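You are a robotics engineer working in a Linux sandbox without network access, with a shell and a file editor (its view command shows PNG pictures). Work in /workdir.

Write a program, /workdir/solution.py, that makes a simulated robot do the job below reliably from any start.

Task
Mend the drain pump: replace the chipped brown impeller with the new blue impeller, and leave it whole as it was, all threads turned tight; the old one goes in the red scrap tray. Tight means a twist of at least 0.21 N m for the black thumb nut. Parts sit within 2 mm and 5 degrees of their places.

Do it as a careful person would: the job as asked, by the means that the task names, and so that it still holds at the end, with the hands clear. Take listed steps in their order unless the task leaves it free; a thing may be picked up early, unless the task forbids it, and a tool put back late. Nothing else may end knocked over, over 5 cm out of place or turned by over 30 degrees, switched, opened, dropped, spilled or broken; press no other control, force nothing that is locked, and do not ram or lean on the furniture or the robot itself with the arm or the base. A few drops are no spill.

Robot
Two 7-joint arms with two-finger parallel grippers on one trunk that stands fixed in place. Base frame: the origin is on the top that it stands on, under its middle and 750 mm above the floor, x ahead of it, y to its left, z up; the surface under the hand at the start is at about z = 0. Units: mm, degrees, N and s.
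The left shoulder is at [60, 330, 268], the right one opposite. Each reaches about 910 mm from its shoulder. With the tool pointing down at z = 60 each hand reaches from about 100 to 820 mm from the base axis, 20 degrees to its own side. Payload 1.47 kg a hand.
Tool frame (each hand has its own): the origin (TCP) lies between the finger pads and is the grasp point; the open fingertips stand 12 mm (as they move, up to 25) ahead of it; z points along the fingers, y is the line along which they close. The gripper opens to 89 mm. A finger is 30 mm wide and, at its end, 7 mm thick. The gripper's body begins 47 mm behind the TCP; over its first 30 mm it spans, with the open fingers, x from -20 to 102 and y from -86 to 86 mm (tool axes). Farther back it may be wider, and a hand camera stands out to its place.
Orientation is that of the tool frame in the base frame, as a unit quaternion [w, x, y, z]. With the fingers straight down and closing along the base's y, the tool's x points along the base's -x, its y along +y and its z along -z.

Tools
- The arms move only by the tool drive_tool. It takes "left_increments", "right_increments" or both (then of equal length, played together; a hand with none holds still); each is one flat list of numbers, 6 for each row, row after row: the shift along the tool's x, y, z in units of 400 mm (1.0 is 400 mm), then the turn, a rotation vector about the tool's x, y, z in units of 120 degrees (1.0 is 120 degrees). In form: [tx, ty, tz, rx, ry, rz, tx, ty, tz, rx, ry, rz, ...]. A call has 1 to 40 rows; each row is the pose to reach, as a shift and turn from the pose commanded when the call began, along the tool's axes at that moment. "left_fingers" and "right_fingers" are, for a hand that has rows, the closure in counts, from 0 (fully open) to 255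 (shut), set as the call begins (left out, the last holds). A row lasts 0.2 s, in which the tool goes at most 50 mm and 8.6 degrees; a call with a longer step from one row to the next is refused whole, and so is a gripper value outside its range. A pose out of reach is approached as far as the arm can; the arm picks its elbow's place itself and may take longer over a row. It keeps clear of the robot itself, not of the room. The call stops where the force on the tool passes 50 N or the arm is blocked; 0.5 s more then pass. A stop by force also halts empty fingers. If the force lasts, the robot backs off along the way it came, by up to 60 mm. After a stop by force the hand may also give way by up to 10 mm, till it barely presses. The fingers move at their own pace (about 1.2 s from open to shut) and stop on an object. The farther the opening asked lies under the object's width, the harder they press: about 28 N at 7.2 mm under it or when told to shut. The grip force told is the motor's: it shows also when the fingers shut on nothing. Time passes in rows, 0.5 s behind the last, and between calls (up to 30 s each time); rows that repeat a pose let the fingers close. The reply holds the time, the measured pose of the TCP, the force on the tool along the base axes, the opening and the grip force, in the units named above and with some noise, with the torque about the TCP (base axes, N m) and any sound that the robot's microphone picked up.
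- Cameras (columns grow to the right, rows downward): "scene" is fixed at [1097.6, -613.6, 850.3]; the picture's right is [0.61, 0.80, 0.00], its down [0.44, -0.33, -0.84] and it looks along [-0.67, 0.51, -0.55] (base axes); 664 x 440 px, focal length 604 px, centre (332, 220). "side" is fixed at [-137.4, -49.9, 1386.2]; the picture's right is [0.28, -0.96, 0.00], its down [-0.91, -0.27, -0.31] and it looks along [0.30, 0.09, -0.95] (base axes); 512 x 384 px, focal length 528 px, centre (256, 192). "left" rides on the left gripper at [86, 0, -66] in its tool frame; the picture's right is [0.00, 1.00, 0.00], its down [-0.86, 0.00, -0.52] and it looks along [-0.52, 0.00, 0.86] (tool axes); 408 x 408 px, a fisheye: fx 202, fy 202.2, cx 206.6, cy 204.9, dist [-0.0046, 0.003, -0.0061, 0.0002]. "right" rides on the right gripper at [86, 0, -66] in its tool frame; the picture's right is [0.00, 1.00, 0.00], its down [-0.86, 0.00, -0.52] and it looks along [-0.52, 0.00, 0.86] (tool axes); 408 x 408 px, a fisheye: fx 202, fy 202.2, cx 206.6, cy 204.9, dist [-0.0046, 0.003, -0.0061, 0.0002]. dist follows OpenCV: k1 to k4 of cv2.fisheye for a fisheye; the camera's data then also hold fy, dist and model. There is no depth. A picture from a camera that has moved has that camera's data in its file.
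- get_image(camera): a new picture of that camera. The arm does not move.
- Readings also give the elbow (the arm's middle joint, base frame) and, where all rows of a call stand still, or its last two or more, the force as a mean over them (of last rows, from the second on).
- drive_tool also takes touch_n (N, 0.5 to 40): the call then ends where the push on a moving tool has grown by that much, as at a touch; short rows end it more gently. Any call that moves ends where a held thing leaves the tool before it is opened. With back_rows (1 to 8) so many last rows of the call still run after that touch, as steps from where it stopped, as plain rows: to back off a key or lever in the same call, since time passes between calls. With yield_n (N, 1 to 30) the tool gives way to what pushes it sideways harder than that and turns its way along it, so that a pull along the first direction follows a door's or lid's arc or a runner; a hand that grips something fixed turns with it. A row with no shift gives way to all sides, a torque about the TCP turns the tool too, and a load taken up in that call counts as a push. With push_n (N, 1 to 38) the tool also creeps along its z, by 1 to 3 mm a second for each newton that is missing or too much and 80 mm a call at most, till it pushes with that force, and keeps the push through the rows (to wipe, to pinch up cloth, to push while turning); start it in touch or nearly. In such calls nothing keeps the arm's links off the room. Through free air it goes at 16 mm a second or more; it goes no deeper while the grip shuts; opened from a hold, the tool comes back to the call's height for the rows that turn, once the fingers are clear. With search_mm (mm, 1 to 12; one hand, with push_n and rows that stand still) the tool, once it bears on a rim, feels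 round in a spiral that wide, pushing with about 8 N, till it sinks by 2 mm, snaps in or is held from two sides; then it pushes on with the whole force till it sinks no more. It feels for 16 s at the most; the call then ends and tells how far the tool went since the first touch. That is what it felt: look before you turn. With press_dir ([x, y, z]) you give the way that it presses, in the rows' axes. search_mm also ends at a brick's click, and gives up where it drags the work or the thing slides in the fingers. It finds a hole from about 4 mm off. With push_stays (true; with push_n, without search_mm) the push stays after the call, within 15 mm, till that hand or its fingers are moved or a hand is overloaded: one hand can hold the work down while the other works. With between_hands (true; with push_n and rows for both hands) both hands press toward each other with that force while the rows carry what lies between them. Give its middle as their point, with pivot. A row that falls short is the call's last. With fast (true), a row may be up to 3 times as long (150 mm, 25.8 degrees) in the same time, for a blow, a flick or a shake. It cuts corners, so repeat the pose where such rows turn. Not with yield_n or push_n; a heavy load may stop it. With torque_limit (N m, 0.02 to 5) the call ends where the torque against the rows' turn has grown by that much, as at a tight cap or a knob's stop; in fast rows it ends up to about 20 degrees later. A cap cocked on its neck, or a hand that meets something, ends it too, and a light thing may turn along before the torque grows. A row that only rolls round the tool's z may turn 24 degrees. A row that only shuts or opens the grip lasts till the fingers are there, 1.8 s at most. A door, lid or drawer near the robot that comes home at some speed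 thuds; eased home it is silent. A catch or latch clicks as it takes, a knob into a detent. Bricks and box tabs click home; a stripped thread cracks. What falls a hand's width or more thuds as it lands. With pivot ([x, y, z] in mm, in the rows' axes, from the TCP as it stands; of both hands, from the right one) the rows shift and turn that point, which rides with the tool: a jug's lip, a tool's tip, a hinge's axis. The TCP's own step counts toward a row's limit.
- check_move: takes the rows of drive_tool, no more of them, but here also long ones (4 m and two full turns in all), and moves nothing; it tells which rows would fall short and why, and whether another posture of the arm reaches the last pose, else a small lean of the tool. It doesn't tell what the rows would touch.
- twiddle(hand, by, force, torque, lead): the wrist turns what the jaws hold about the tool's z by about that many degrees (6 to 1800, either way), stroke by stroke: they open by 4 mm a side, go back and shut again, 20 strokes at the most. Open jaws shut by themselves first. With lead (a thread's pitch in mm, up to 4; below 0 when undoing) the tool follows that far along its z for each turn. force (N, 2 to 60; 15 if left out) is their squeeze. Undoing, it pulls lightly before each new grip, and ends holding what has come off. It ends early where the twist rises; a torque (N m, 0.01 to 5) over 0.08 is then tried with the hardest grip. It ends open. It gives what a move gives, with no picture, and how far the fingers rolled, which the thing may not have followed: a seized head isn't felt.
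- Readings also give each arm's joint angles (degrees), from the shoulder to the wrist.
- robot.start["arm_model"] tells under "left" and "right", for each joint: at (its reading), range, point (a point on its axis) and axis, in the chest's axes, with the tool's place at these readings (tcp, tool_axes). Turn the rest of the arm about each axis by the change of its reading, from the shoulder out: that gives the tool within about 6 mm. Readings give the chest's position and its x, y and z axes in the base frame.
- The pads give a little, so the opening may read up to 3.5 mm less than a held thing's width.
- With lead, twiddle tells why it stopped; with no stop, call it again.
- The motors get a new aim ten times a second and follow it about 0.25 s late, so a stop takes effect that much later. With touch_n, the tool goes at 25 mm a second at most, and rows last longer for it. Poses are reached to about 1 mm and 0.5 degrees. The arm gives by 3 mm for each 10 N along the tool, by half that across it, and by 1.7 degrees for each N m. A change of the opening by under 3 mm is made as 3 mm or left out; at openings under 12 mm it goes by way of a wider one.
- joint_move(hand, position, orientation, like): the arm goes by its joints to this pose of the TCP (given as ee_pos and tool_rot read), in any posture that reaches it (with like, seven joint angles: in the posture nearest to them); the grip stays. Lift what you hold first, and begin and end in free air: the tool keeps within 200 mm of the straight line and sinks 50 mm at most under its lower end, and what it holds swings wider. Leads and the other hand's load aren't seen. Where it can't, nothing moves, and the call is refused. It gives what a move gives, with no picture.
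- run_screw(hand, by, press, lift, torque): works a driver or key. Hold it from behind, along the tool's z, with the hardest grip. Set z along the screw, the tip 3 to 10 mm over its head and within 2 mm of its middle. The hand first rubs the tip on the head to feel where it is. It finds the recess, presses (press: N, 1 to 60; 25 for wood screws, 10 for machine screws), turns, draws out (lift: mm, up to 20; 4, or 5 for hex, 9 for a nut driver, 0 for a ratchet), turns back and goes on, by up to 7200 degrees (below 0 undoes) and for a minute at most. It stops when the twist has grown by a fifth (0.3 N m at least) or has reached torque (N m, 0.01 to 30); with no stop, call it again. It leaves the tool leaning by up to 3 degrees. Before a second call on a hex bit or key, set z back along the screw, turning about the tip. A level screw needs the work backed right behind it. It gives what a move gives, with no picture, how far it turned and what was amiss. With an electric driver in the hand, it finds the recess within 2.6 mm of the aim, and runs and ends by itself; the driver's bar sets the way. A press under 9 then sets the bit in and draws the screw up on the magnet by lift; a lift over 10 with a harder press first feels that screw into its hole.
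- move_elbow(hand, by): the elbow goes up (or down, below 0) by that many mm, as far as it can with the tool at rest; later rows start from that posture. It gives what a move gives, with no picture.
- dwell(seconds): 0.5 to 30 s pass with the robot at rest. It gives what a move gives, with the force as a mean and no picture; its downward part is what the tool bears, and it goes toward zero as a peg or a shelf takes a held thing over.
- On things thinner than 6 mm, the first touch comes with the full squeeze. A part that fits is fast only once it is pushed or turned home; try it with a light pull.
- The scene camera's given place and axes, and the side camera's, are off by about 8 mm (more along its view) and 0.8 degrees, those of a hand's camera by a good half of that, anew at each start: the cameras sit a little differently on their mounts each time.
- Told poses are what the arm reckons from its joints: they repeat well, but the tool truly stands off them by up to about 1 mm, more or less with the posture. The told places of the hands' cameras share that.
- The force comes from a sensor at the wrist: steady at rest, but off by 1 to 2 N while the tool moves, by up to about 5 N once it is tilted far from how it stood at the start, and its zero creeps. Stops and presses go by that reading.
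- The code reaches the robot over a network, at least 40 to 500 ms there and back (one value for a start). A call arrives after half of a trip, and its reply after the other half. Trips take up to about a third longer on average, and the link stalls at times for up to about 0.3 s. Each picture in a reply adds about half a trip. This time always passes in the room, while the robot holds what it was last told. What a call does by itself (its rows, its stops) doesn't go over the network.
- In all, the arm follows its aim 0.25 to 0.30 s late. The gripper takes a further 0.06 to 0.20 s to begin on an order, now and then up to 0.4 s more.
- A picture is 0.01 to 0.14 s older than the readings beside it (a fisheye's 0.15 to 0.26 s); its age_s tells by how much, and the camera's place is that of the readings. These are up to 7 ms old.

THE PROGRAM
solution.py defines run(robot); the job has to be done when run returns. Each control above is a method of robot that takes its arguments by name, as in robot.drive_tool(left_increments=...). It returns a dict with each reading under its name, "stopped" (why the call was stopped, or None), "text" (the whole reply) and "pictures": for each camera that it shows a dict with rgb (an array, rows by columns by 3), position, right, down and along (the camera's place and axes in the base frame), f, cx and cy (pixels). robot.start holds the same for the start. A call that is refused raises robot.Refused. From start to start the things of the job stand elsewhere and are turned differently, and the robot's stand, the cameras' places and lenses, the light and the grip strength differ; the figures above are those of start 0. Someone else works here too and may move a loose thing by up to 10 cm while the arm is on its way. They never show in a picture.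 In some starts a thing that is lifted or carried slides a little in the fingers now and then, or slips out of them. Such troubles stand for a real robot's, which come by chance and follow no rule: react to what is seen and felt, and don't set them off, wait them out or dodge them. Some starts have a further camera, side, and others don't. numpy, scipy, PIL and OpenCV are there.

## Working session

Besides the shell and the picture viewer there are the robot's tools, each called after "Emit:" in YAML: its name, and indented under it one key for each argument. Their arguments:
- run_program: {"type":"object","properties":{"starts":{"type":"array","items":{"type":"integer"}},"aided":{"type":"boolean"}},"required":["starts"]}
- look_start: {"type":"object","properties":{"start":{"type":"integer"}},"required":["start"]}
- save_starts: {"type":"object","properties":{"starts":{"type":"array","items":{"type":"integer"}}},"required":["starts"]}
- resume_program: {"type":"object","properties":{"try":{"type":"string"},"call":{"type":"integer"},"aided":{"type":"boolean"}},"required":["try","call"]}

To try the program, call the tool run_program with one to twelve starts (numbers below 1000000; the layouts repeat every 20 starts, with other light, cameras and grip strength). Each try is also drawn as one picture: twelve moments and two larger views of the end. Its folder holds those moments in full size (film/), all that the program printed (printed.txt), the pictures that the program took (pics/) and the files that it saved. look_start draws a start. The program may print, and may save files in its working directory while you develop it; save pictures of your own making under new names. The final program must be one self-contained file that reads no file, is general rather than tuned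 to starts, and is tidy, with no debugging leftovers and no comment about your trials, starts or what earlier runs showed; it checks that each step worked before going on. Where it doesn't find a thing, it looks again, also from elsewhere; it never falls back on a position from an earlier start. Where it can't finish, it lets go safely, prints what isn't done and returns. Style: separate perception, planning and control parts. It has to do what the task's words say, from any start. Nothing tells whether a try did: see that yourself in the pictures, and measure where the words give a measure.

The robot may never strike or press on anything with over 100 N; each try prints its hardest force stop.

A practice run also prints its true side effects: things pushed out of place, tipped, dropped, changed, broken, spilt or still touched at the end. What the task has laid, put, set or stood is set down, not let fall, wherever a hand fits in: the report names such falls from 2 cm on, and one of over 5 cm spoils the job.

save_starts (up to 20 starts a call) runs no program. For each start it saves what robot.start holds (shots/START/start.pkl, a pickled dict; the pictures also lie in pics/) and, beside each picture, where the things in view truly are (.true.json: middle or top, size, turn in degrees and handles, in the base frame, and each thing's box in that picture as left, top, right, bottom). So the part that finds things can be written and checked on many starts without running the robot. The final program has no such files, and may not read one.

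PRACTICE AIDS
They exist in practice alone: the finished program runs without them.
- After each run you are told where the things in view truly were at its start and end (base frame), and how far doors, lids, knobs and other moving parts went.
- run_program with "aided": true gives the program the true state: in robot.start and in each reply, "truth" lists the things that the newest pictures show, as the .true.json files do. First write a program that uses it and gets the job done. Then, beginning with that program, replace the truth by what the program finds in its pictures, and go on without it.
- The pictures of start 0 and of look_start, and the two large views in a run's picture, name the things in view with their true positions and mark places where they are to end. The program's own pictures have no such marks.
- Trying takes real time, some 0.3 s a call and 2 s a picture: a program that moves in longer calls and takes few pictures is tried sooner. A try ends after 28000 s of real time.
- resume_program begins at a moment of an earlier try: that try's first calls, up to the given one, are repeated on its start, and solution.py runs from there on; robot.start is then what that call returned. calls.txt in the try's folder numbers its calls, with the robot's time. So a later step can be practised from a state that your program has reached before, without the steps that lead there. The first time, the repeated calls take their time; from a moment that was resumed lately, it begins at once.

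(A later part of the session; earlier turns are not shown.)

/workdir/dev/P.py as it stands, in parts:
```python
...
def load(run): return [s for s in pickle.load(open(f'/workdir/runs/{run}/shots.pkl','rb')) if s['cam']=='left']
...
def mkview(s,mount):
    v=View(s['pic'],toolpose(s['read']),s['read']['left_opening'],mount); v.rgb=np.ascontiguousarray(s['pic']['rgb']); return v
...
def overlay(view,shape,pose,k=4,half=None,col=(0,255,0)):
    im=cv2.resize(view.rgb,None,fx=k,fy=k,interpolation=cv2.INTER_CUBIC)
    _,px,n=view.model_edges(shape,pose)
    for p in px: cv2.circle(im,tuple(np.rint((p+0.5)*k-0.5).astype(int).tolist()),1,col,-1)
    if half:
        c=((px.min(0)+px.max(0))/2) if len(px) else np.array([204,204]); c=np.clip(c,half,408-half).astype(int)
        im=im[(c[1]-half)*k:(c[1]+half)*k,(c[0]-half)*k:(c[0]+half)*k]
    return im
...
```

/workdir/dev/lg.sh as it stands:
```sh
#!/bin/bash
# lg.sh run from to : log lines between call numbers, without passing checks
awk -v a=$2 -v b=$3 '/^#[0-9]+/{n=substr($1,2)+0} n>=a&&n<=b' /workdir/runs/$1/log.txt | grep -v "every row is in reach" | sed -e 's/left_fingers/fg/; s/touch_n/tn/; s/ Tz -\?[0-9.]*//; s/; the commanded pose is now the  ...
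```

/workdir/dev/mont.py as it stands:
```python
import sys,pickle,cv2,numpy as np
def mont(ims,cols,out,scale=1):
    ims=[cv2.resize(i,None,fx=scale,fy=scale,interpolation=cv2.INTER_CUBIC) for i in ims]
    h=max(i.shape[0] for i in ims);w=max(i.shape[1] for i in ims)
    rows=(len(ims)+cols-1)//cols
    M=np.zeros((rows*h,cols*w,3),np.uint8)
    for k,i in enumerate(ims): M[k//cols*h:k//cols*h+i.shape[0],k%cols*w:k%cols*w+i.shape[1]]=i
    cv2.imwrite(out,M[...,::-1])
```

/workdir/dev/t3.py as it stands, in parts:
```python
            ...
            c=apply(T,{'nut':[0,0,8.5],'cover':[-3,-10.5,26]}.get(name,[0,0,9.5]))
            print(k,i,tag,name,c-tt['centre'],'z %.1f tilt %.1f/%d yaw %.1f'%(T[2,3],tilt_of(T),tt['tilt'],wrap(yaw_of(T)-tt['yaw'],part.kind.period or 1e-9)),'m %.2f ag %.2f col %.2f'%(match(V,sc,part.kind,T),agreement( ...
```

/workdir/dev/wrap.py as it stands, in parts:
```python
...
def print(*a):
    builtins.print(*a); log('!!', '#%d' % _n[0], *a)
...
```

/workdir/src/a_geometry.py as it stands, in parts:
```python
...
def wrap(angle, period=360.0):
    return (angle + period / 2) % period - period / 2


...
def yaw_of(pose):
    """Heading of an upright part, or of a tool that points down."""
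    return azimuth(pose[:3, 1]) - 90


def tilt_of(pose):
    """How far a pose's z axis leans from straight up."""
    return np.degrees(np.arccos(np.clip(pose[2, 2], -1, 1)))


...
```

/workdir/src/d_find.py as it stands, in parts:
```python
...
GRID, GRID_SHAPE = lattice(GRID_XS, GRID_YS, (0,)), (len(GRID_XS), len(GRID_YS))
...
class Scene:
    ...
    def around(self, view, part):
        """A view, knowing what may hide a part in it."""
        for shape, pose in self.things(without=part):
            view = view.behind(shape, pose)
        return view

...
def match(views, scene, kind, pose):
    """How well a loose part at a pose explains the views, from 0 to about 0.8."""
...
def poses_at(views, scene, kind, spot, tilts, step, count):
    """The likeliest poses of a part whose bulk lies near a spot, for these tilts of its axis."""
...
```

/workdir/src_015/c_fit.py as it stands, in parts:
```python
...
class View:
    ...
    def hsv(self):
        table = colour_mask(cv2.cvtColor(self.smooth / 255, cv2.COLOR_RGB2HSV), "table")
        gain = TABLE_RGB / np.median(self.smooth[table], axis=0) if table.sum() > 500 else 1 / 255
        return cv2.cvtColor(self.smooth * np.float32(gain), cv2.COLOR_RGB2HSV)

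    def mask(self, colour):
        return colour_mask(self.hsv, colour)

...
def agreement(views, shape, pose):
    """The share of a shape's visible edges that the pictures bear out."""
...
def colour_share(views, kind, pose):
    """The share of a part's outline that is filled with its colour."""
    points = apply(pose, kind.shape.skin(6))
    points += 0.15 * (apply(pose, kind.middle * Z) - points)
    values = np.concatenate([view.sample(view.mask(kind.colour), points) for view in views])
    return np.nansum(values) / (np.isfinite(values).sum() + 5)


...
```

```bash
cd /workdir; dev/lg.sh 017_start0 285 400 220 | cut -c1-220; ls runs/017_start0 runs/017_start3
```

```text
#286 t946 w1254 drive L7 fg=132.0 -> [367.6 -17.8 66.2] y-161.5 t179.8 F [0.3, 0.0, -0.6] op 43.9 J 58 -9 64  
#287 pic63 motor 260,-135,59 -94 0; blue 260,-136,82 -94 0; cover 247,-132,98 -94 0; nut 380,-181,9 -129 0; nut 368,-18,9 -88 0
  * follow_part thumb nut[367.2 -17.8 0.0] y4.1 t0.0ag 0.62 0.64 0.62 0.2s
#288 t950 w1257 drive L8 tn=6.0 -> [366.7 -17.4 27.7] y-161.0 t179.9 F [0.1, 0.0, 0.0] op 43.9 J 57 -8 63  
#289 t952 w1259 drive L1 fg=255.0 -> [367.1 -17.8 27.9] y-161.0 t179.9 F [0.2, -0.4, -0.2] op 26.8 J 57 -8 63  
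#290 pic64 motor 260,-135,59 -94 0; blue 260,-136,82 -94 0; cover 247,-132,98 -94 0; nut 380,-181,9 -129 0; nut 368,-17,9 -88 0
  * find_in_hand thumb nut slid=False [0.1 0.1 27.9] y-165.1 t179.9 -> [0.3 -0.4 27.9] y-165.1 t179.8 ag 0.70 world [367.3 -17.3 0.0] y4.1 t0.2 0.1s
#291 t954 w1262 drive L4 tn=10.0 -> [366.8 -17.7 42.7] y-161.0 t179.9 F [-0.1, -0.4, -0.3] op 25.9 J 57 -8 64  
#293 t958 w1266 drive L20  -> [319.8 -89.7 122.8] y-145.4 t179.7 F [0.0, 0.0, 0.2] op 0.0 J 65 -7 91  row 12: the held thing left the tool
!! #293 Trying to screw on the first thumb nut: the thumb nut slipped out of the fingers.
#294 t961 w1269 drive L10 tn=12.0 -> [319.4 -90.2 173.1] y-145.4 t179.8 F [0.0, -0.2, -0.2] op 0.0 J 65 -7 92  
#295 t965 w1272 drive L14  -> [329.6 140.5 339.8] y-122.9 t179.7 F [0.1, 0.0, -0.3] op 0.0 J 53 -14 99  
#296 t966 w1273 joint L0 position=[330.0, 140.0, 340.0] like=[35.0, -29.0, 0.0, 125.0, 0.0, 83.0, 92.2] -> [330.4 139.6 340.0] y-123.0 t179.7 F [0.1, 0.1, -0.2] op 0.0 J 32 1 91  
#297 t972 w1277 drive L20  -> [312.0 -6.5 309.7] y98.0 t179.6 F [0.0, 0.1, -0.2] op 0.0 J 56 -2 -28  
#298 t976 w1280 drive L16  -> [300.2 -109.6 308.6] y-0.0 t179.6 F [0.1, 0.0, -0.1] op 0.0 J 60 1 -118  
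#299 pic65 motor 260,-135,59 -94 0; blue 260,-136,82 -94 0; cover 247,-132,98 -94 0; nut 380,-181,9 -129 0; nut 361,-57,9 -35 180; brown 260,316,14 -165 0
#300 t980 w1284 drive L11  -> [299.7 130.1 309.4] y-0.0 t179.6 F [0.1, 0.2, -0.5] op 0.0 J 57 -13 -132  
#301 pic66 motor 260,-135,59 -94 0; blue 260,-136,82 -94 0; cover 247,-132,98 -94 0; nut 380,-181,9 -129 0; nut 361,-57,9 -35 180; brown 260,316,14 -165 0
  * find_pump [259.7 -134.2 0.0] y-93.8 t0.0ag 0.51 0.59 2.2s
  * find_rectangle wood[258.1 82.2 0.0] y101.8 t0.0ag 0.77 0.90 0.1s
  * find_rectangle red[259.9 313.8 0.0] y100.9 t0.0ag 0.58 0.58 0.1s
#303 t989 w1295 drive L20  -> [275.9 -32.2 230.1] y133.8 t179.8 F [0.0, -0.1, -0.4] op 0.0 J 42 16 10  
#304 t992 w1297 drive L9  -> [268.1 -88.4 229.7] y179.9 t179.7 F [0.0, 0.1, -0.4] op 0.0 J 41 22 63  
#305 pic67 motor 260,-135,59 -94 0; blue 260,-136,82 -94 0; cover 247,-132,98 -94 0; nut 380,-181,9 -129 0; nut 361,-57,9 -35 180; brown 260,316,14 -165 0
#306 t995 w1300 drive L8  -> [387.0 -88.4 229.8] y-180.0 t179.6 F [0.1, -0.2, -0.5] op 0.0 J 36 17 55  
#307 pic68 motor 260,-135,59 -94 0; blue 260,-136,82 -94 0; cover 247,-132,98 -94 0; nut 380,-181,9 -129 0; nut 361,-57,9 -35 180; brown 260,316,14 -165 0
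  * sight_part thumb nut[[489, -32, 26], [361, -57, 10], [497, -28, 10], [503, -14, 14], [499, -10, 26]] 0.1s
#309 t1001 w1306 drive L18  -> [488.6 -100.9 130.1] y-90.2 t179.6 F [0.0, 0.0, -0.1] op 0.0 J 46 -1 134  
#310 pic69 motor 260,-135,59 -94 0; blue 260,-136,82 -94 0; cover 247,-132,98 -94 0; nut 380,-181,9 -129 0; nut 361,-57,9 -35 180
#311 t1004 w1309 drive L7  -> [488.9 -42.4 166.3] y-89.7 t179.9 F [-0.1, -0.1, -0.2] op 0.0 J 43 -3 130  
#312 pic70 motor 260,-135,59 -94 0; blue 260,-136,82 -94 0; cover 247,-132,98 -94 0; nut 380,-181,9 -129 0; nut 361,-57,9 -35 180
  * sight_part thumb nut[[492, -33, 38], [495, -32, 62], [497, -48, 46], [496, -31, 78]] 0.1s
  * find_part thumb nut[490.6 -32.6 15.3] y-175.2 t93.7ag 0.43 0.49 9.2s
!! #312 Trying to screw on the first thumb nut: the hand can't get at the thumb nut.
#313 t1017 w1329 drive L10 tn=12.0 -> [489.1 -42.6 216.7] y-89.7 t179.9 F [0.0, 0.1, -0.5] op 0.0 J 43 -3 130  
#314 t1021 w1332 drive L14  -> [329.6 140.1 340.1] y-84.2 t179.8 F [-0.1, 0.0, -0.2] op 0.0 J 40 -3 133  
#315 t1022 w1333 joint L0 position=[330.0, 140.0, 340.0] like=[35.0, -29.0, 0.0, 125.0, 0.0, 83.0, 130.7] -> [329.7 140.0 340.1] y-84.2 t179.8 F [0.0, 0.2, -0.3] op 0.0 J 37 -1 131  
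#316 t1028 w1337 drive L20  -> [314.7 13.7 310.6] y136.4 t179.8 F [-0.1, -0.1, -0.3] op 0.0 J 63 -10 10  
#317 t1032 w1341 drive L20  -> [298.9 -110.2 310.4] y-0.1 t179.8 F [-0.1, 0.2, -0.3] op 0.0 J 69 -8 -119  
#318 t1034 w1342 drive L1  -> [299.0 -110.0 310.4] y-0.1 t179.8 F [-0.2, 0.2, -0.2] op 0.0 J 69 -8 -119  
#319 pic71 motor 260,-135,59 -94 0; blue 260,-136,82 -94 0; cover 247,-132,98 -94 0; nut 380,-181,9 -129 0; nut 361,-57,9 -35 180; brown 260,316,14 -165 0
#320 t1038 w1346 drive L12  -> [300.3 130.5 310.3] y-0.0 t179.8 F [-0.1, -0.3, -0.3] op 0.0 J 64 -18 -129  
#321 pic72 motor 260,-135,59 -94 0; blue 260,-136,82 -94 0; cover 247,-132,98 -94 0; nut 380,-181,9 -129 0; nut 361,-57,9 -35 180; brown 260,316,14 -165 0
  * find_pump [259.6 -134.6 0.0] y-93.8 t0.0ag 0.56 0.63 2.8s
  * find_rectangle wood[257.9 82.2 0.0] y101.8 t0.0ag 0.77 0.90 0.1s
  * find_rectangle red[259.0 316.9 0.0] y101.4 t0.0ag 0.54 0.60 0.1s
#322 check l 18 left hand would fall short: row 14, 15, 16, 17, 18 (row 14: joint 7 at its end (1 is at the shoulder); short by 4.0 mm and 89.0 degrees; another posture of the arm reaches the last pose)
#323 check l 22 left hand would fall short: row 14, 15, 16, 17, 18, 19, 20, 21, 22 (row 14: joint 7 at its end (1 is at the shoulder); short by 5.0 mm and 91.0 degrees; another posture of the arm reaches the last pose)
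#325 t1049 w1361 drive L20  -> [400.4 19.9 84.9] y126.6 t179.9 F [0.0, -0.2, -0.2] op 0.0 J 63 -21 -16  
#326 t1051 w1363 drive L6  -> [419.1 0.5 84.6] y149.6 t179.8 F [-0.3, -0.2, -0.2] op 0.0 J 64 -22 5  
#327 pic73 motor 260,-135,59 -94 0; blue 260,-136,82 -94 0; cover 247,-132,98 -94 0; nut 380,-181,9 -129 0; nut 361,-57,9 -35 180
#328 t1054 w1365 drive L7  -> [470.0 -28.8 130.9] y149.6 t179.8 F [-0.3, -0.2, -0.2] op 0.0 J 61 -22 3  
#329 pic74 motor 260,-135,59 -94 0; blue 260,-136,82 -94 0; cover 247,-132,98 -94 0; nut 380,-181,9 -129 0; nut 361,-57,9 -35 180; brown 260,316,14 -165 0
  * sight_part thumb nut[[490, -10, 38], [483, 14, 14], [498, -16, 58], [484, -20, 30], [440, -12, 98]] 0.1s
  * find_part thumb nut[466.2 -10.8 17.6] y0.7 t105.5ag 0.51 0.49 11.6s
!! #329 Trying to screw on the first thumb nut: the hand can't get at the thumb nut.
#330 t1070 w1390 drive L10 tn=12.0 -> [470.2 -28.3 180.6] y150.0 t179.8 F [-0.4, -0.4, -0.2] op 0.0 J 64 -25 4  
#331 t1074 w1393 drive L14  -> [329.3 139.7 339.4] y149.5 t179.8 F [-0.2, -0.4, -0.3] op 0.0 J 62 -19 15  
#332 t1076 w1394 joint L0 position=[330.0, 140.0, 340.0] like=[35.0, -29.0, 0.0, 125.0, 0.0, 83.0, 4.8] -> [329.4 139.8 339.7] y149.5 t179.8 F [-0.1, -0.2, -0.3] op 0.0 J 35 0 4  
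#333 t1081 w1398 drive L20  -> [303.0 -93.3 310.1] y10.3 t179.8 F [-0.1, -0.1, -0.2] op 0.0 J 57 2 -109  
#334 t1083 w1400 drive L5  -> [301.0 -109.5 310.6] y0.2 t179.8 F [-0.3, -0.1, -0.3] op 0.0 J 57 3 -118  
#335 pic75 motor 260,-135,59 -94 0; blue 260,-136,82 -94 0; cover 247,-132,98 -94 0; nut 380,-181,9 -129 0; nut 361,-57,9 -35 180; brown 260,316,14 -165 0
#336 t1087 w1403 drive L11  -> [300.5 130.2 309.5] y0.2 t179.8 F [-0.2, -0.2, 0.0] op 0.0 J 52 -9 -134  
#337 pic76 motor 260,-135,59 -94 0; blue 260,-136,82 -94 0; cover 247,-132,98 -94 0; nut 380,-181,9 -129 0; nut 361,-57,9 -35 180; brown 260,316,14 -165 0
  * find_pump [259.7 -134.4 0.0] y-93.6 t0.0ag 0.53 0.62 2.7s
  * find_rectangle wood[258.1 82.2 0.0] y101.8 t0.0ag 0.78 0.90 0.1s
  * find_rectangle red[259.6 316.4 0.0] y101.7 t0.0ag 0.56 0.59 0.1s
#338 check l 18 left hand would fall short: row 14, 15, 16, 17, 18 (row 14: joint 7 at its end (1 is at the shoulder); short by 4.0 mm and 89.0 degrees; another posture of the arm reaches the last pose)
#339 check l 22 left hand would fall short: row 14, 15, 16, 17, 18, 19, 20, 21, 22 (row 14: joint 7 at its end (1 is at the shoulder); short by 4.0 mm and 92.0 degrees; another posture of the arm reaches the last pose)
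#341 t1097 w1417 drive L20  -> [375.9 31.1 85.1] y126.1 t179.6 F [-0.5, -0.4, -0.2] op 0.0 J 45 -2 -10  
#342 t1100 w1419 drive L10  -> [408.1 -11.1 85.7] y-179.9 t179.8 F [-0.3, -0.4, 0.0] op 0.0 J 50 -5 42  
#343 pic77 motor 260,-135,59 -94 0; blue 260,-136,82 -94 0; cover 247,-132,98 -94 0; nut 380,-181,9 -129 0; nut 361,-57,9 -35 180; brown 260,316,14 -165 0
#344 t1104 w1422 drive L8  -> [466.5 -10.7 159.3] y-180.0 t179.8 F [-0.4, -0.4, -0.1] op 0.0 J 50 -10 37  
#345 pic78 motor 260,-135,59 -94 0; blue 260,-136,82 -94 0; cover 247,-132,98 -94 0; nut 380,-181,9 -129 0; nut 361,-57,9 -35 180; brown 260,316,14 -165 0
  * sight_part thumb nut[[480, -41, 14], [430, -11, 102], [487, -23, 42], [484, -46, 30]] 0.1s
  * find_part thumb nutNone 9.1s
#347 t1117 w1442 drive L10  -> [431.7 -37.0 230.0] y-150.1 t179.8 F [-0.5, -0.4, 0.0] op 0.0 J 55 -11 72  
#348 pic79 motor 260,-135,59 -94 0; blue 260,-136,82 -94 0; cover 247,-132,98 -94 0; nut 380,-181,9 -129 0; nut 361,-57,9 -35 180; brown 260,316,14 -165 0
#349 t1120 w1445 drive L8  -> [534.8 22.3 238.6] y-149.9 t179.5 F [-0.4, -0.2, -0.1] op 0.0 J 46 -15 59  
#350 pic80 motor 260,-135,59 -94 0; blue 260,-136,82 -94 0; cover 247,-132,98 -94 0; nut 380,-181,9 -129 0; nut 361,-57,9 -35 180; brown 260,316,14 -165 0
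  * sight_part thumb nut[[721, 74, 50], [361, -55, 10], [702, 90, 86], [692, 126, 90], [697, 94, 98]] 0.1s
#351 check l 11 left hand would fall short: row 6, 7, 8, 9, 10, 11 (row 6: the arm is stretched; short by 6.0 mm and 1.0 degrees; no clear posture reaches the last pose from here; it does with the tool turned by [8.0, -2
#352 check l 10 left hand would fall short: row 7, 8, 9, 10 (row 7: the arm is stretched; short by 14.0 mm and 0.0 degrees; no clear posture reaches the last pose from here; it does with the tool turned by [-8.0, -29.0, 
#353 check l 14 left hand would fall short: row 7, 8, 9, 10, 11, 12, 13, 14 (row 7: the arm is stretched; short by 7.0 mm and 2.0 degrees; no clear posture reaches the last pose from here; it does with the tool turned by
#354 check l 10 left hand would fall short: row 10 (row 10: the arm is stretched; short by 45.0 mm and 0.0 degrees; no clear posture reaches the last pose from here; it does with the tool turned by [0.0, -30.0, 0.0] degr
#355 check l 17 left hand would fall short: row 8, 9, 10, 11, 12, 13, 14, 15, 16, 17 (row 8: the arm is stretched; short by 15.0 mm and 6.0 degrees; no clear posture reaches the last pose from here; it does with the tool
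#356 check l 13 left hand would fall short: row 13 (row 13: the arm is stretched; short by 40.0 mm and 0.0 degrees; no clear posture reaches the last pose from here; it does with the tool turned by [8.0, -29.0, 0.0] degr
#357 check l 18 left hand would fall short: row 18 (row 18: the arm is stretched; short by 57.0 mm and 0.0 degrees; no clear posture reaches the last pose from here; it does with the tool turned by [-8.0, -29.0, 0.0] deg
#358 check l 21 left hand would fall short: row 15, 16, 17, 18, 19, 20, 21 (row 15: the arm is stretched; short by 8.0 mm and 4.0 degrees; no clear posture reaches the last pose from here; it does with the tool turned by
#359 check l 25 left hand would fall short: row 15, 16, 17, 18, 19, 20, 21, 22, 23, 24, 25 (row 15: the arm is stretched; short by 12.0 mm and 7.0 degrees; no clear posture reaches the last pose from here; it does with t
#360 check l 29 left hand would fall short: row 15, 16, 17, 18, 19, 20, 21, 22, 23, 24, 25, 26, 27, 28, 29 (row 15: the arm is stretched; short by 11.0 mm and 7.0 degrees; no clear posture reaches the last pose from here
#361 check l 17 left hand would fall short: row 8, 9, 10, 11, 12, 13, 14, 15, 16, 17 (row 8: the arm is stretched; short by 6.0 mm and 4.0 degrees; no clear posture reaches the last pose from here; it does with the tool 
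!! #361 Trying to screw on the first thumb nut: the hand can't get at a place to look from.
#362 t1130 w1458 drive L10 tn=12.0 -> [534.2 22.9 288.5] y-149.9 t179.5 F [-0.2, -0.1, 0.0] op 0.0 J 45 -15 60  
#363 t1134 w1461 drive L12  -> [329.5 140.5 339.9] y-155.3 t179.9 F [-0.2, -0.1, -0.1] op 0.0 J 49 -11 65  
#364 t1135 w1462 joint L0 position=[330.0, 140.0, 340.0] like=[35.0, -29.0, 0.0, 125.0, 0.0, 83.0, 60.1] -> [329.6 140.0 340.0] y-155.3 t179.8 F [-0.4, -0.1, -0.1] op 0.0 J 33 1 59  
#365 t1140 w1466 drive L20  -> [310.2 -31.4 309.1] y64.8 t179.7 F [-0.5, -0.1, 0.1] op 0.0 J 56 0 -59  
#366 t1144 w1469 drive L12  -> [301.7 -110.2 309.5] y0.3 t179.5 F [-0.5, -0.1, 0.2] op 0.0 J 58 2 -118  
#367 pic81 motor 260,-135,59 -94 0; blue 260,-136,82 -94 0; cover 247,-132,98 -94 0; nut 380,-181,9 -129 0; nut 361,-57,9 -35 180; brown 260,316,14 -165 0
#368 t1148 w1473 drive L12  -> [300.1 129.9 309.0] y0.1 t179.7 F [-0.4, -0.1, 0.0] op 0.0 J 54 -11 -133  
#369 pic82 motor 260,-135,59 -94 0; blue 260,-136,82 -94 0; cover 247,-132,98 -94 0; nut 380,-181,9 -129 0; nut 361,-57,9 -35 180; brown 260,316,14 -165 0
  * find_pump [259.6 -134.3 0.0] y-93.7 t0.0ag 0.53 0.62 2.8s
  * find_rectangle wood[258.0 82.3 0.0] y101.8 t0.0ag 0.77 0.90 0.1s
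  * find_rectangle red[259.4 316.7 0.0] y101.4 t0.0ag 0.53 0.62 0.2s
#370 check l 18 left hand would fall short: row 14, 15, 16, 17, 18 (row 14: joint 7 at its end (1 is at the shoulder); short by 4.0 mm and 83.0 degrees; another posture of the arm reaches the last pose)
#371 check l 20 left hand would fall short: row 14, 15, 16, 17, 18, 19, 20 (row 14: joint 7 at its end (1 is at the shoulder); short by 4.0 mm and 83.0 degrees; another posture of the arm reaches the last pose)
#373 t1159 w1486 drive L20  -> [393.4 25.9 230.2] y134.1 t179.9 F [-0.3, -0.3, 0.3] op 0.0 J 37 4 -3  
#374 t1161 w1488 drive L9  -> [425.2 -10.2 229.2] y-180.0 t179.8 F [-0.3, -0.3, 0.1] op 0.0 J 37 5 43  
#375 pic83 motor 260,-135,59 -94 0; blue 260,-136,82 -94 0; cover 247,-132,98 -94 0; nut 380,-181,9 -129 0; nut 361,-57,9 -35 180; brown 260,316,14 -165 0
#376 t1165 w1492 drive L8  -> [544.4 -10.3 237.9] y-180.0 t179.8 F [-0.3, -0.2, 0.0] op 0.0 J 33 2 35  
#377 pic84 motor 260,-135,59 -94 0; blue 260,-136,82 -94 0; cover 247,-132,98 -94 0; nut 380,-181,9 -129 0; nut 361,-57,9 -35 180; brown 260,316,14 -165 0
  * sight_part thumb nut[[362, -56, 10], [632, -34, 30], [624, -35, 54], [321, -120, 22], [728, 79, 26]] 0.1s
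#379 t1170 w1496 drive L14  -> [302.7 -21.6 85.6] y150.3 t179.7 F [-0.1, -0.3, -0.1] op 0.0 J 41 14 27  
#380 pic85 motor 260,-135,59 -94 0; blue 260,-136,82 -94 0; cover 247,-132,98 -94 0; nut 380,-181,9 -129 0; nut 361,-57,9 -35 180; brown 260,316,14 -165 0
#381 t1173 w1499 drive L7  -> [353.7 -50.9 79.6] y150.3 t179.7 F [-0.4, -0.2, 0.3] op 0.0 J 43 9 25  
#382 pic86 motor 260,-135,59 -94 0; blue 260,-136,82 -94 0; cover 247,-132,98 -94 0; nut 380,-181,9 -129 0; nut 361,-57,9 -35 180; brown 260,316,14 -165 0
  * sight_part thumb nut[[362, -57, 10], [322, -33, 102], [340, -98, 82]] 0.1s
  * find_part thumb nut[361.2 -56.5 17.4] y154.6 t178.1ag 0.61 0.66 2.8s
#384 t1182 w1510 drive L11 fg=130.0 -> [370.7 -53.5 66.5] y-165.7 t170.0 F [-0.8, -0.3, 0.0] op 43.6 J 42 6 54  
#385 pic87 motor 260,-135,59 -94 0; blue 260,-136,82 -94 0; cover 247,-132,98 -94 0; nut 380,-181,9 -129 0; nut 361,-57,9 -35 180
  * follow_part thumb nut[361.2 -56.7 17.8] y155.4 t178.4ag 0.61 0.65 0.70 0.2s
#386 t1186 w1513 drive L8 tn=6.0 -> [364.8 -55.9 29.4] y-164.7 t170.0 F [-0.6, -0.2, 0.0] op 43.6 J 42 6 55  
#387 t1188 w1515 drive L1 fg=255.0 -> [364.7 -55.5 29.6] y-164.7 t170.0 F [-0.8, -0.1, 0.1] op 28.1 J 42 6 55  
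#388 pic88 motor 260,-135,59 -94 0; blue 260,-136,82 -94 0; cover 247,-132,98 -94 0; nut 380,-181,9 -129 0; nut 361,-57,9 -35 180
  * find_in_hand thumb nut slid=False [-1.5 0.0 12.2] y39.6 t8.6 -> [-2.1 -0.2 12.2] y39.3 t8.9 ag 0.44 world [360.7 -56.6 17.9] y155.6 t178.7 0.1s
#389 t1190 w1518 drive L4 tn=10.0 -> [367.2 -54.3 43.8] y-164.7 t170.0 F [-0.5, -0.2, -0.5] op 28.1 J 42 6 55  
#391 t1197 w1525 drive L20  -> [271.6 76.7 109.3] y106.8 t124.6 F [-1.1, 0.9, -1.4] op 28.1 J 99 -90 100  
#392 t1199 w1528 drive L7  -> [258.1 96.5 60.7] y93.5 t114.8 F [-1.0, 1.0, -1.6] op 28.1 J 104 -122 60  
#393 t1204 w1532 drive L20 tn=3.5 -> [257.7 96.8 33.3] y93.4 t115.0 F [-1.1, 0.6, -0.6] op 28.1 J 105 -128 53  row 16: TOUCH
#394 t1205 w1533 drive L1 fg=129.0 -> [257.7 96.8 33.2] y93.5 t114.8 F [-1.5, 0.8, -1.4] op 43.9 J 105 -128 53  
#395 t1207 w1534 drive L4  -> [255.2 130.9 49.6] y93.4 t114.8 F [-1.5, 1.2, -1.7] op 43.9 J 100 -130 41  
#397 t1213 w1538 drive L20  -> [189.9 76.1 92.8] y-179.9 t179.9 F [-0.3, -0.5, 0.3] op 43.9 J 86 -26 75  
#398 t1214 w1539 drive L2  -> [190.0 76.0 92.8] y-179.9 t179.9 F [-0.4, -0.4, 0.2] op 43.9 J 86 -26 75  
#399 pic89 motor 260,-135,59 -94 0; blue 260,-136,82 -94 0; cover 247,-132,98 -94 0; nut 380,-181,9 -129 0; nut 253,103,17 158 0; brown 260,316,14 -165 0
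#400 t1217 w1542 drive L7  -> [249.3 76.1 92.9] y-179.9 t179.9 F [-0.5, -0.2, 0.1] op 43.9 J 85 -34 65  
runs/017_start0:
calls.txt
film
film.png
log.txt
pics
printed.txt
shots.pkl
solution.py
state_0.pkl
state_104.pkl
state_152.pkl
state_198.pkl
state_20.pkl
state_251.pkl
state_30.pkl
state_4.pkl
state_436.pkl
state_482.pkl
state_491.pkl
state_59.pkl
state_88.pkl

runs/017_start3:
calls.txt
film
film.png
log.txt
pics
printed.txt
shots.pkl
solution.py
state_0.pkl
state_21.pkl
state_309.pkl
state_31.pkl
state_4.pkl
state_59.pkl
state_88.pkl
```

```bash
cd /workdir; cat > dev/t20.py <<'E'
from P import *
S=load('017_start0'); S3=load('017_start3')
ims=[np.ascontiguousarray(S[i]['pic']['rgb']) for i in (67,68,69,70)]+[np.ascontiguousarray(S3[i]['pic']['rgb']) for i in (23,24,25,26)]
mont(ims,4,'/workdir/v/m.png')
E
cd dev && python3 t20.py; cd ..; dev/lg.sh 017_start3 88 190 200 | cut -c1-230 | grep -v "check l" | head -70
```

```text
#88 pic19 motor 328,-230,59 -144 0; blue 250,26,18 130 0; cover 323,-217,98 -144 0; nut 389,-80,9 166 0; nut 238,-125,9 -145 0
  * sight_part thumb nut[[389, -80, 14]] 0.1s
  * find_part thumb nut[388.3 -79.9 0.0] y-1.1 t0.0ag 0.69 0.68 0.3s
== take off the cover #88 w795
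#90 t497 w797 drive L10 fg=127.0 -> [327.4 -229.3 172.6] y-174.3 t179.9 F [0.1, 0.1, 0.1] op 43.7 J 56 10 73  
#91 pic20 motor 328,-230,59 -144 0; blue 250,26,18 130 0; cover 323,-217,98 -144 0; nut 389,-80,9 166 0; nut 238,-125,9 -145 0
  * follow_pump [328.1 -229.4 0.0] y-144.2 t0.0ag 0.82 0.1s
  * find_on_pegs cover 0.6ag 0.71 0.1s
#92 t500 w800 drive L8 tn=6.0 -> [328.3 -229.8 134.5] y-174.3 t179.9 F [-0.3, 0.1, -0.2] op 43.7 J 56 10 73  
#93 t501 w803 drive L1 fg=255.0 -> [328.2 -229.9 134.6] y-174.3 t179.9 F [0.0, 0.3, 0.7] op 28.0 J 56 10 73  
#94 t505 w807 drive L14 tn=10.0 -> [327.7 -229.1 188.3] y-174.3 t179.9 F [-0.2, 0.3, -0.4] op 28.0 J 56 10 73  
#97 t509 w814 drive L20  -> [195.1 -178.9 107.8] y144.8 t179.7 F [-0.1, 0.0, -0.1] op 0.0 J 56 19 46  row 17: the held thing left the tool
!! #97 Trying to take off the cover: the cover slipped out of the fingers.
#98 t512 w816 drive L10 tn=12.0 -> [194.9 -178.8 158.7] y144.8 t179.8 F [-0.4, 0.2, 0.1] op 0.0 J 56 20 45  
#99 t516 w820 drive L18  -> [329.8 140.1 339.5] y-170.4 t179.9 F [-0.3, -0.1, 0.1] op 0.0 J 34 0 44  
#100 t517 w821 joint L0 position=[330.0, 140.0, 340.0] like=[35.0, -29.0, 0.0, 125.0, 0.0, 83.0, 45.1] -> [329.8 140.1 339.5] y-170.4 t179.9 F [0.0, 0.3, 0.2] op 0.0 J 34 0 44  
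#101 t522 w825 drive L20  -> [308.6 -45.1 309.4] y49.5 t179.7 F [-0.2, -0.1, -0.4] op 0.0 J 56 0 -73  
#102 t524 w827 drive L10  -> [301.3 -110.1 309.6] y0.3 t179.9 F [-0.3, 0.4, 0.0] op 0.0 J 58 2 -118  
#103 pic21 motor 328,-230,59 -144 0; blue 250,26,18 130 0; cover 220,-172,29 178 8; nut 389,-80,9 166 0; nut 246,-120,9 -155 0; brown 328,-230,82 -144 0
#104 t527 w830 drive L12  -> [300.8 129.8 309.9] y0.3 t179.9 F [-0.3, 0.2, 0.1] op 0.0 J 53 -10 -133  
#105 pic22 motor 328,-230,59 -144 0; blue 250,26,18 130 0; cover 220,-172,29 178 8; nut 389,-80,9 166 0; nut 246,-120,9 -155 0; brown 328,-230,82 -144 0
  * find_pump [327.6 -229.0 0.0] y-143.9 t0.0ag 0.74 0.75 2.6s
  * find_rectangle wood[245.8 21.7 0.0] y97.9 t0.0ag 0.86 0.81 0.1s
  * find_rectangle red[261.3 258.9 0.0] y102.3 t0.0ag 0.65 0.75 0.1s
#107 t535 w843 drive L20  -> [183.8 -99.7 230.6] y134.1 t179.8 F [0.3, 0.8, -0.1] op 0.0 J 43 29 26  
#108 t538 w845 drive L9  -> [143.9 -178.5 230.5] y-179.8 t179.7 F [0.0, 0.2, 0.3] op 0.0 J 49 33 85  
#109 pic23 motor 328,-230,59 -144 0; blue 250,26,18 130 0; cover 220,-172,29 178 8; nut 389,-80,9 166 0; nut 246,-120,9 -155 0; brown 328,-230,82 -144 0
#110 t540 w848 drive L8  -> [263.0 -178.2 229.7] y-179.9 t179.7 F [-0.4, 0.1, -0.2] op 0.0 J 43 28 74  
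#111 pic24 motor 328,-230,59 -144 0; blue 250,26,18 130 0; cover 220,-172,29 178 8; nut 389,-80,9 166 0; nut 246,-120,9 -155 0; brown 328,-230,82 -144 0
  * sight_part cover[[222, -187, 18], [241, -388, 14], [88, -313, 42], [339, -407, 14], [280, -387, 22]] 0.1s
#113 t543 w852 drive L10  -> [154.8 -186.6 106.5] y-180.0 t179.8 F [-0.2, 0.5, 0.3] op 0.0 J 52 28 88  
#114 pic25 motor 328,-230,59 -144 0; blue 250,26,18 130 0; cover 220,-172,29 178 8; nut 389,-80,9 166 0; nut 246,-120,9 -155 0; brown 328,-230,82 -144 0
#115 t545 w854 drive L7  -> [221.9 -186.8 106.5] y179.9 t179.8 F [-0.1, 0.2, 0.0] op 0.0 J 48 26 81  
#116 pic26 motor 328,-230,59 -144 0; blue 250,26,18 130 0; cover 220,-172,29 178 8; nut 389,-80,9 166 0; nut 246,-120,9 -155 0; brown 328,-230,82 -144 0
  * sight_part cover[[238, -195, 22]] 0.1s
  * find_part coverNone 22.7s
!! #127 Trying to take off the cover: the hand can't get at a place to look from.
#128 t572 w905 drive L10 tn=12.0 -> [222.3 -186.7 157.3] y-180.0 t179.8 F [-0.4, 0.2, 0.1] op 0.0 J 47 27 79  
#129 t576 w909 drive L17  -> [329.5 140.1 340.7] y-135.2 t179.9 F [-0.3, 0.2, -0.2] op 0.0 J 26 6 76  
#130 t577 w910 joint L0 position=[330.0, 140.0, 340.0] like=[35.0, -29.0, 0.0, 125.0, 0.0, 83.0, 79.8] -> [329.6 140.0 339.4] y-135.2 t179.9 F [-0.3, 0.3, 0.2] op 0.0 J 33 1 79  
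#131 t582 w914 drive L20  -> [311.5 -15.8 310.8] y85.1 t179.7 F [-0.3, 0.3, 0.0] op 0.0 J 56 -2 -40  
#132 t585 w917 drive L14  -> [299.6 -109.5 310.2] y-0.2 t179.8 F [-0.1, 0.3, 0.2] op 0.0 J 60 1 -118  
#133 pic27 motor 328,-230,59 -144 0; blue 250,26,18 130 0; cover 220,-172,29 178 8; nut 389,-80,9 166 0; nut 246,-120,9 -155 0; brown 328,-230,82 -144 0
#134 t588 w920 drive L11  -> [299.8 130.2 310.5] y-0.2 t179.8 F [-0.2, 0.2, -0.1] op 0.0 J 56 -12 -132  
#135 pic28 motor 328,-230,59 -144 0; blue 250,26,18 130 0; cover 220,-172,29 178 8; nut 389,-80,9 166 0; nut 246,-120,9 -155 0; brown 328,-230,82 -144 0
  * find_pump [327.9 -230.0 0.0] y-144.3 t0.0ag 0.78 0.74 2.6s
  * find_rectangle wood[246.0 21.0 0.0] y97.9 t0.0ag 0.81 0.86 0.1s
  * find_rectangle red[261.1 259.0 0.0] y102.3 t0.0ag 0.66 0.74 0.1s
#138 t596 w932 drive L20  -> [178.5 -100.2 230.3] y122.0 t179.8 F [0.1, 0.3, 0.3] op 0.0 J 48 25 14  
#139 t598 w934 drive L7  -> [150.8 -152.5 230.4] y150.0 t179.7 F [-0.4, 0.4, 0.1] op 0.0 J 51 28 50  
#140 pic29 motor 328,-230,59 -144 0; blue 250,26,18 130 0; cover 220,-172,29 178 8; nut 389,-80,9 166 0; nut 246,-120,9 -155 0; brown 328,-230,82 -144 0
#141 t600 w937 drive L8  -> [254.3 -211.4 230.1] y149.9 t179.8 F [0.0, 0.4, 0.0] op 0.0 J 50 24 46  
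#142 pic30 motor 328,-230,59 -144 0; blue 250,26,18 130 0; cover 220,-172,29 178 8; nut 389,-80,9 166 0; nut 246,-120,9 -155 0; brown 328,-230,82 -144 0
  * sight_part cover[[223, -189, 18], [89, -317, 42], [242, -390, 10], [84, -311, 114], [17, -373, 78]] 0.1s
#144 t604 w941 drive L11  -> [155.4 -189.4 107.2] y-179.9 t179.9 F [-0.2, 0.4, 0.0] op 0.0 J 59 21 86  
#145 pic31 motor 328,-230,59 -144 0; blue 250,26,18 130 0; cover 220,-172,29 178 8; nut 389,-80,9 166 0; nut 246,-120,9 -155 0; brown 328,-230,82 -144 0
#146 t606 w944 drive L7  -> [222.9 -189.6 107.0] y-179.9 t179.9 F [-0.2, 0.4, -0.2] op 0.0 J 55 19 79  
#147 pic32 motor 328,-230,59 -144 0; blue 250,26,18 130 0; cover 220,-172,29 178 8; nut 389,-80,9 166 0; nut 246,-120,9 -155 0; brown 328,-230,82 -144 0
  * sight_part cover[[238, -194, 22]] 0.1s
  * find_part coverNone 22.8s
!! #158 Trying to take off the cover: the hand can't get at a place to look from.
#159 t632 w999 drive L11 tn=12.0 -> [222.6 -189.6 157.2] y-179.9 t179.9 F [-0.3, 0.3, -0.2] op 0.0 J 54 20 77  
#160 t637 w1003 drive L18  -> [329.9 140.2 340.3] y-137.3 t179.9 F [-0.3, 0.0, 0.2] op 0.0 J 34 0 77  
#161 t638 w1004 joint L0 position=[330.0, 140.0, 340.0] like=[35.0, -29.0, 0.0, 125.0, 0.0, 83.0, 77.9] -> [329.9 140.2 340.3] y-137.3 t179.9 F [-0.3, 0.0, 0.1] op 0.0 J 34 0 77  
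#162 t642 w1009 drive L20  -> [311.5 -16.7 309.7] y82.8 t179.6 F [-0.3, 0.0, -0.2] op 0.0 J 57 -2 -42  
#163 t646 w1012 drive L14  -> [300.3 -110.2 309.7] y0.3 t179.7 F [-0.5, 0.0, -0.1] op 0.0 J 60 0 -118  
#164 pic33 motor 328,-230,59 -144 0; blue 250,26,18 130 0; cover 220,-172,29 178 8; nut 389,-80,9 166 0; nut 246,-120,9 -155 0; brown 328,-230,82 -144 0
#165 t649 w1016 drive L12  -> [300.2 130.3 309.1] y-0.2 t179.7 F [-0.3, 0.4, -0.2] op 0.0 J 56 -12 -132  
#166 pic34 motor 328,-230,59 -144 0; blue 250,26,18 130 0; cover 220,-172,29 178 8; nut 389,-80,9 166 0; nut 246,-120,9 -155 0; brown 328,-230,82 -144 0
  * find_pump [327.4 -229.0 0.0] y-144.4 t0.0ag 0.76 0.75 2.6s
```

View /workdir/v/m.png

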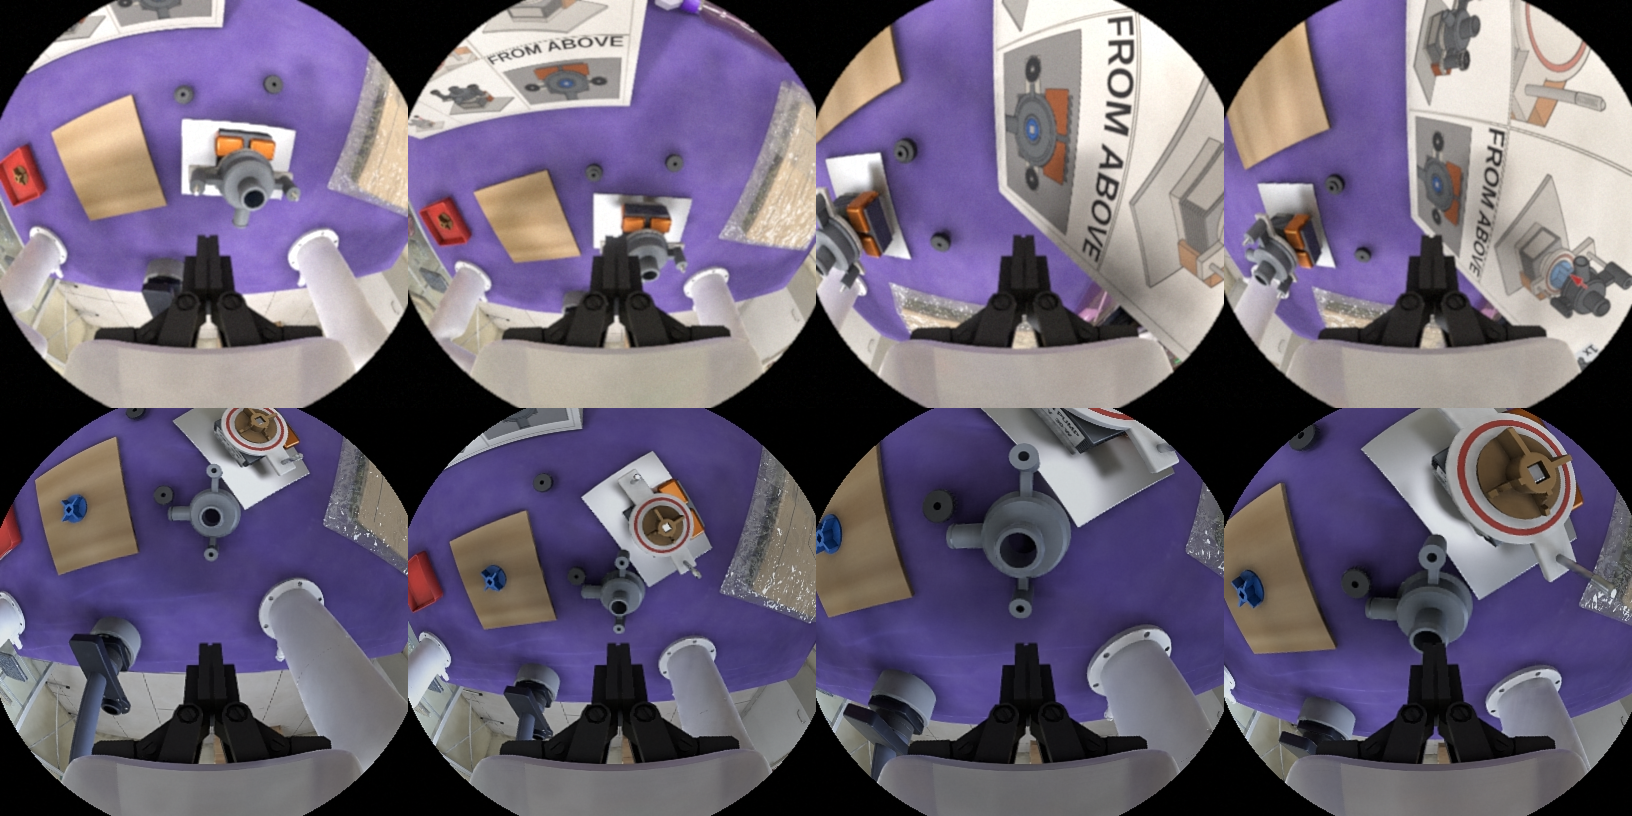

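```bash
cd /workdir; cat >> dev/P.py <<'E'
def scene_of(run,n):
    st=pickle.load(open(f'/workdir/runs/{run}/state_{n}.pkl','rb')); sc=Scene()
    sc.pump,sc.board,sc.tray=st['pump'],st['board'],st['tray']
    sc.open_table=np.unpackbits(st['open'])[:sc.open_table.size].reshape(GRID_SHAPE).astype(bool)
    for p,(m,l,po,tr) in zip(sc.parts,st['parts']): p.mounted,p.lift,p.pose,p.trace=m,l,po,tr
    return sc,st['mount']
def ps(T): return 'None' if T is None else '[%.1f %.1f %.1f] y%.1f t%.1f' % (*T[:3, 3], wrap(yaw_of(T)), tilt_of(T))
E
cat > dev/t21.py <<'E'
from P import *
S=load('017_start3'); sc,mount=scene_of('017_start3',88)
part=sc.cover; part.mounted=False; part.pose=None; kind=part.kind
vs=[sc.around(mkview(S[i],mount),part) for i in (25,26)]
ims=[(v.mask('grey')*255).astype(np.uint8)[...,None].repeat(3,2) for v in vs]
for spot in (np.array([238,-195,22.]),np.array([222,-187,18.])):
    for search in [((0,),5,3),((10,),10,3),((20,),20,3)]:
        t=time.time()
        for p in poses_at(vs,sc,kind,spot,*search):
            print(spot,search,ps(p),'%.2f ag %.2f col %.2f'%(match(vs,sc,kind,p),agreement(vs,kind.shape,p),colour_share(vs,kind,p)),'%.1f'%(time.time()-t))
            if spot[0]==222 and search[0]==(0,) and len(ims)<4: ims+= [overlay(v,kind.shape,p,k=1) for v in vs]
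print([np.median(v.hsv[120:140,190:230].reshape(-1,3),axis=0) for v in vs])
mont(ims,4,'/workdir/v/m.png')
E
cd dev && python3 t21.py
```

```text
[ 238. -195.   22.] ((0,), 5, 3) [220.6 -188.0 8.0] y175.4 t0.0 0.36 ag 0.36 col 0.86 1.3
[ 238. -195.   22.] ((0,), 5, 3) [220.9 -188.2 8.0] y-179.2 t0.0 0.34 ag 0.34 col 0.88 1.4
[ 238. -195.   22.] ((0,), 5, 3) [221.1 -188.5 8.0] y1.7 t0.0 0.32 ag 0.32 col 0.82 1.5
[ 238. -195.   22.] ((10,), 10, 3) [222.5 -191.4 8.2] y-177.0 t11.0 0.34 ag 0.34 col 0.86 3.4
[ 238. -195.   22.] ((10,), 10, 3) [221.3 -187.6 9.5] y173.0 t7.2 0.36 ag 0.40 col 0.83 3.5
[ 238. -195.   22.] ((10,), 10, 3) [222.5 -190.7 9.4] y0.9 t9.5 0.27 ag 0.34 col 0.80 3.6
[ 238. -195.   22.] ((20,), 20, 3) [221.6 -191.8 13.5] y-177.9 t17.6 0.35 ag 0.35 col 0.84 1.9
[ 238. -195.   22.] ((20,), 20, 3) [219.5 -192.0 16.6] y90.3 t18.6 0.27 ag 0.27 col 0.79 2.0
[ 238. -195.   22.] ((20,), 20, 3) [218.7 -192.8 18.5] y-91.3 t20.9 0.26 ag 0.26 col 0.78 2.0
[ 222. -187.   18.] ((0,), 5, 3) [218.1 -187.9 8.0] y175.6 t0.0 0.38 ag 0.38 col 0.83 1.3
[ 222. -187.   18.] ((0,), 5, 3) [217.9 -187.9 8.0] y179.0 t0.0 0.37 ag 0.37 col 0.83 1.4
[ 222. -187.   18.] ((0,), 5, 3) [217.7 -187.9 8.0] y169.5 t0.0 0.36 ag 0.36 col 0.77 1.5
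[ 222. -187.   18.] ((10,), 10, 3) [218.0 -188.6 4.6] y-178.6 t7.2 0.57 ag 0.57 col 0.82 3.4
[ 222. -187.   18.] ((10,), 10, 3) [218.0 -188.5 4.8] y171.7 t7.1 0.57 ag 0.57 col 0.80 3.5
[ 222. -187.   18.] ((10,), 10, 3) [218.1 -188.5 4.7] y1.0 t7.2 0.56 ag 0.56 col 0.79 3.5
[ 222. -187.   18.] ((20,), 20, 3) [221.6 -191.8 13.6] y-177.9 t17.7 0.35 ag 0.35 col 0.84 1.8
[ 222. -187.   18.] ((20,), 20, 3) [221.6 -191.6 10.7] y1.1 t14.2 0.33 ag 0.33 col 0.78 1.8
[ 222. -187.   18.] ((20,), 20, 3) [218.3 -191.7 13.6] y90.0 t16.1 0.29 ag 0.29 col 0.77 1.9
[array([243.55,   0.07,   0.31], dtype=float32), array([260.99,   0.12,   0.31], dtype=float32)]
```

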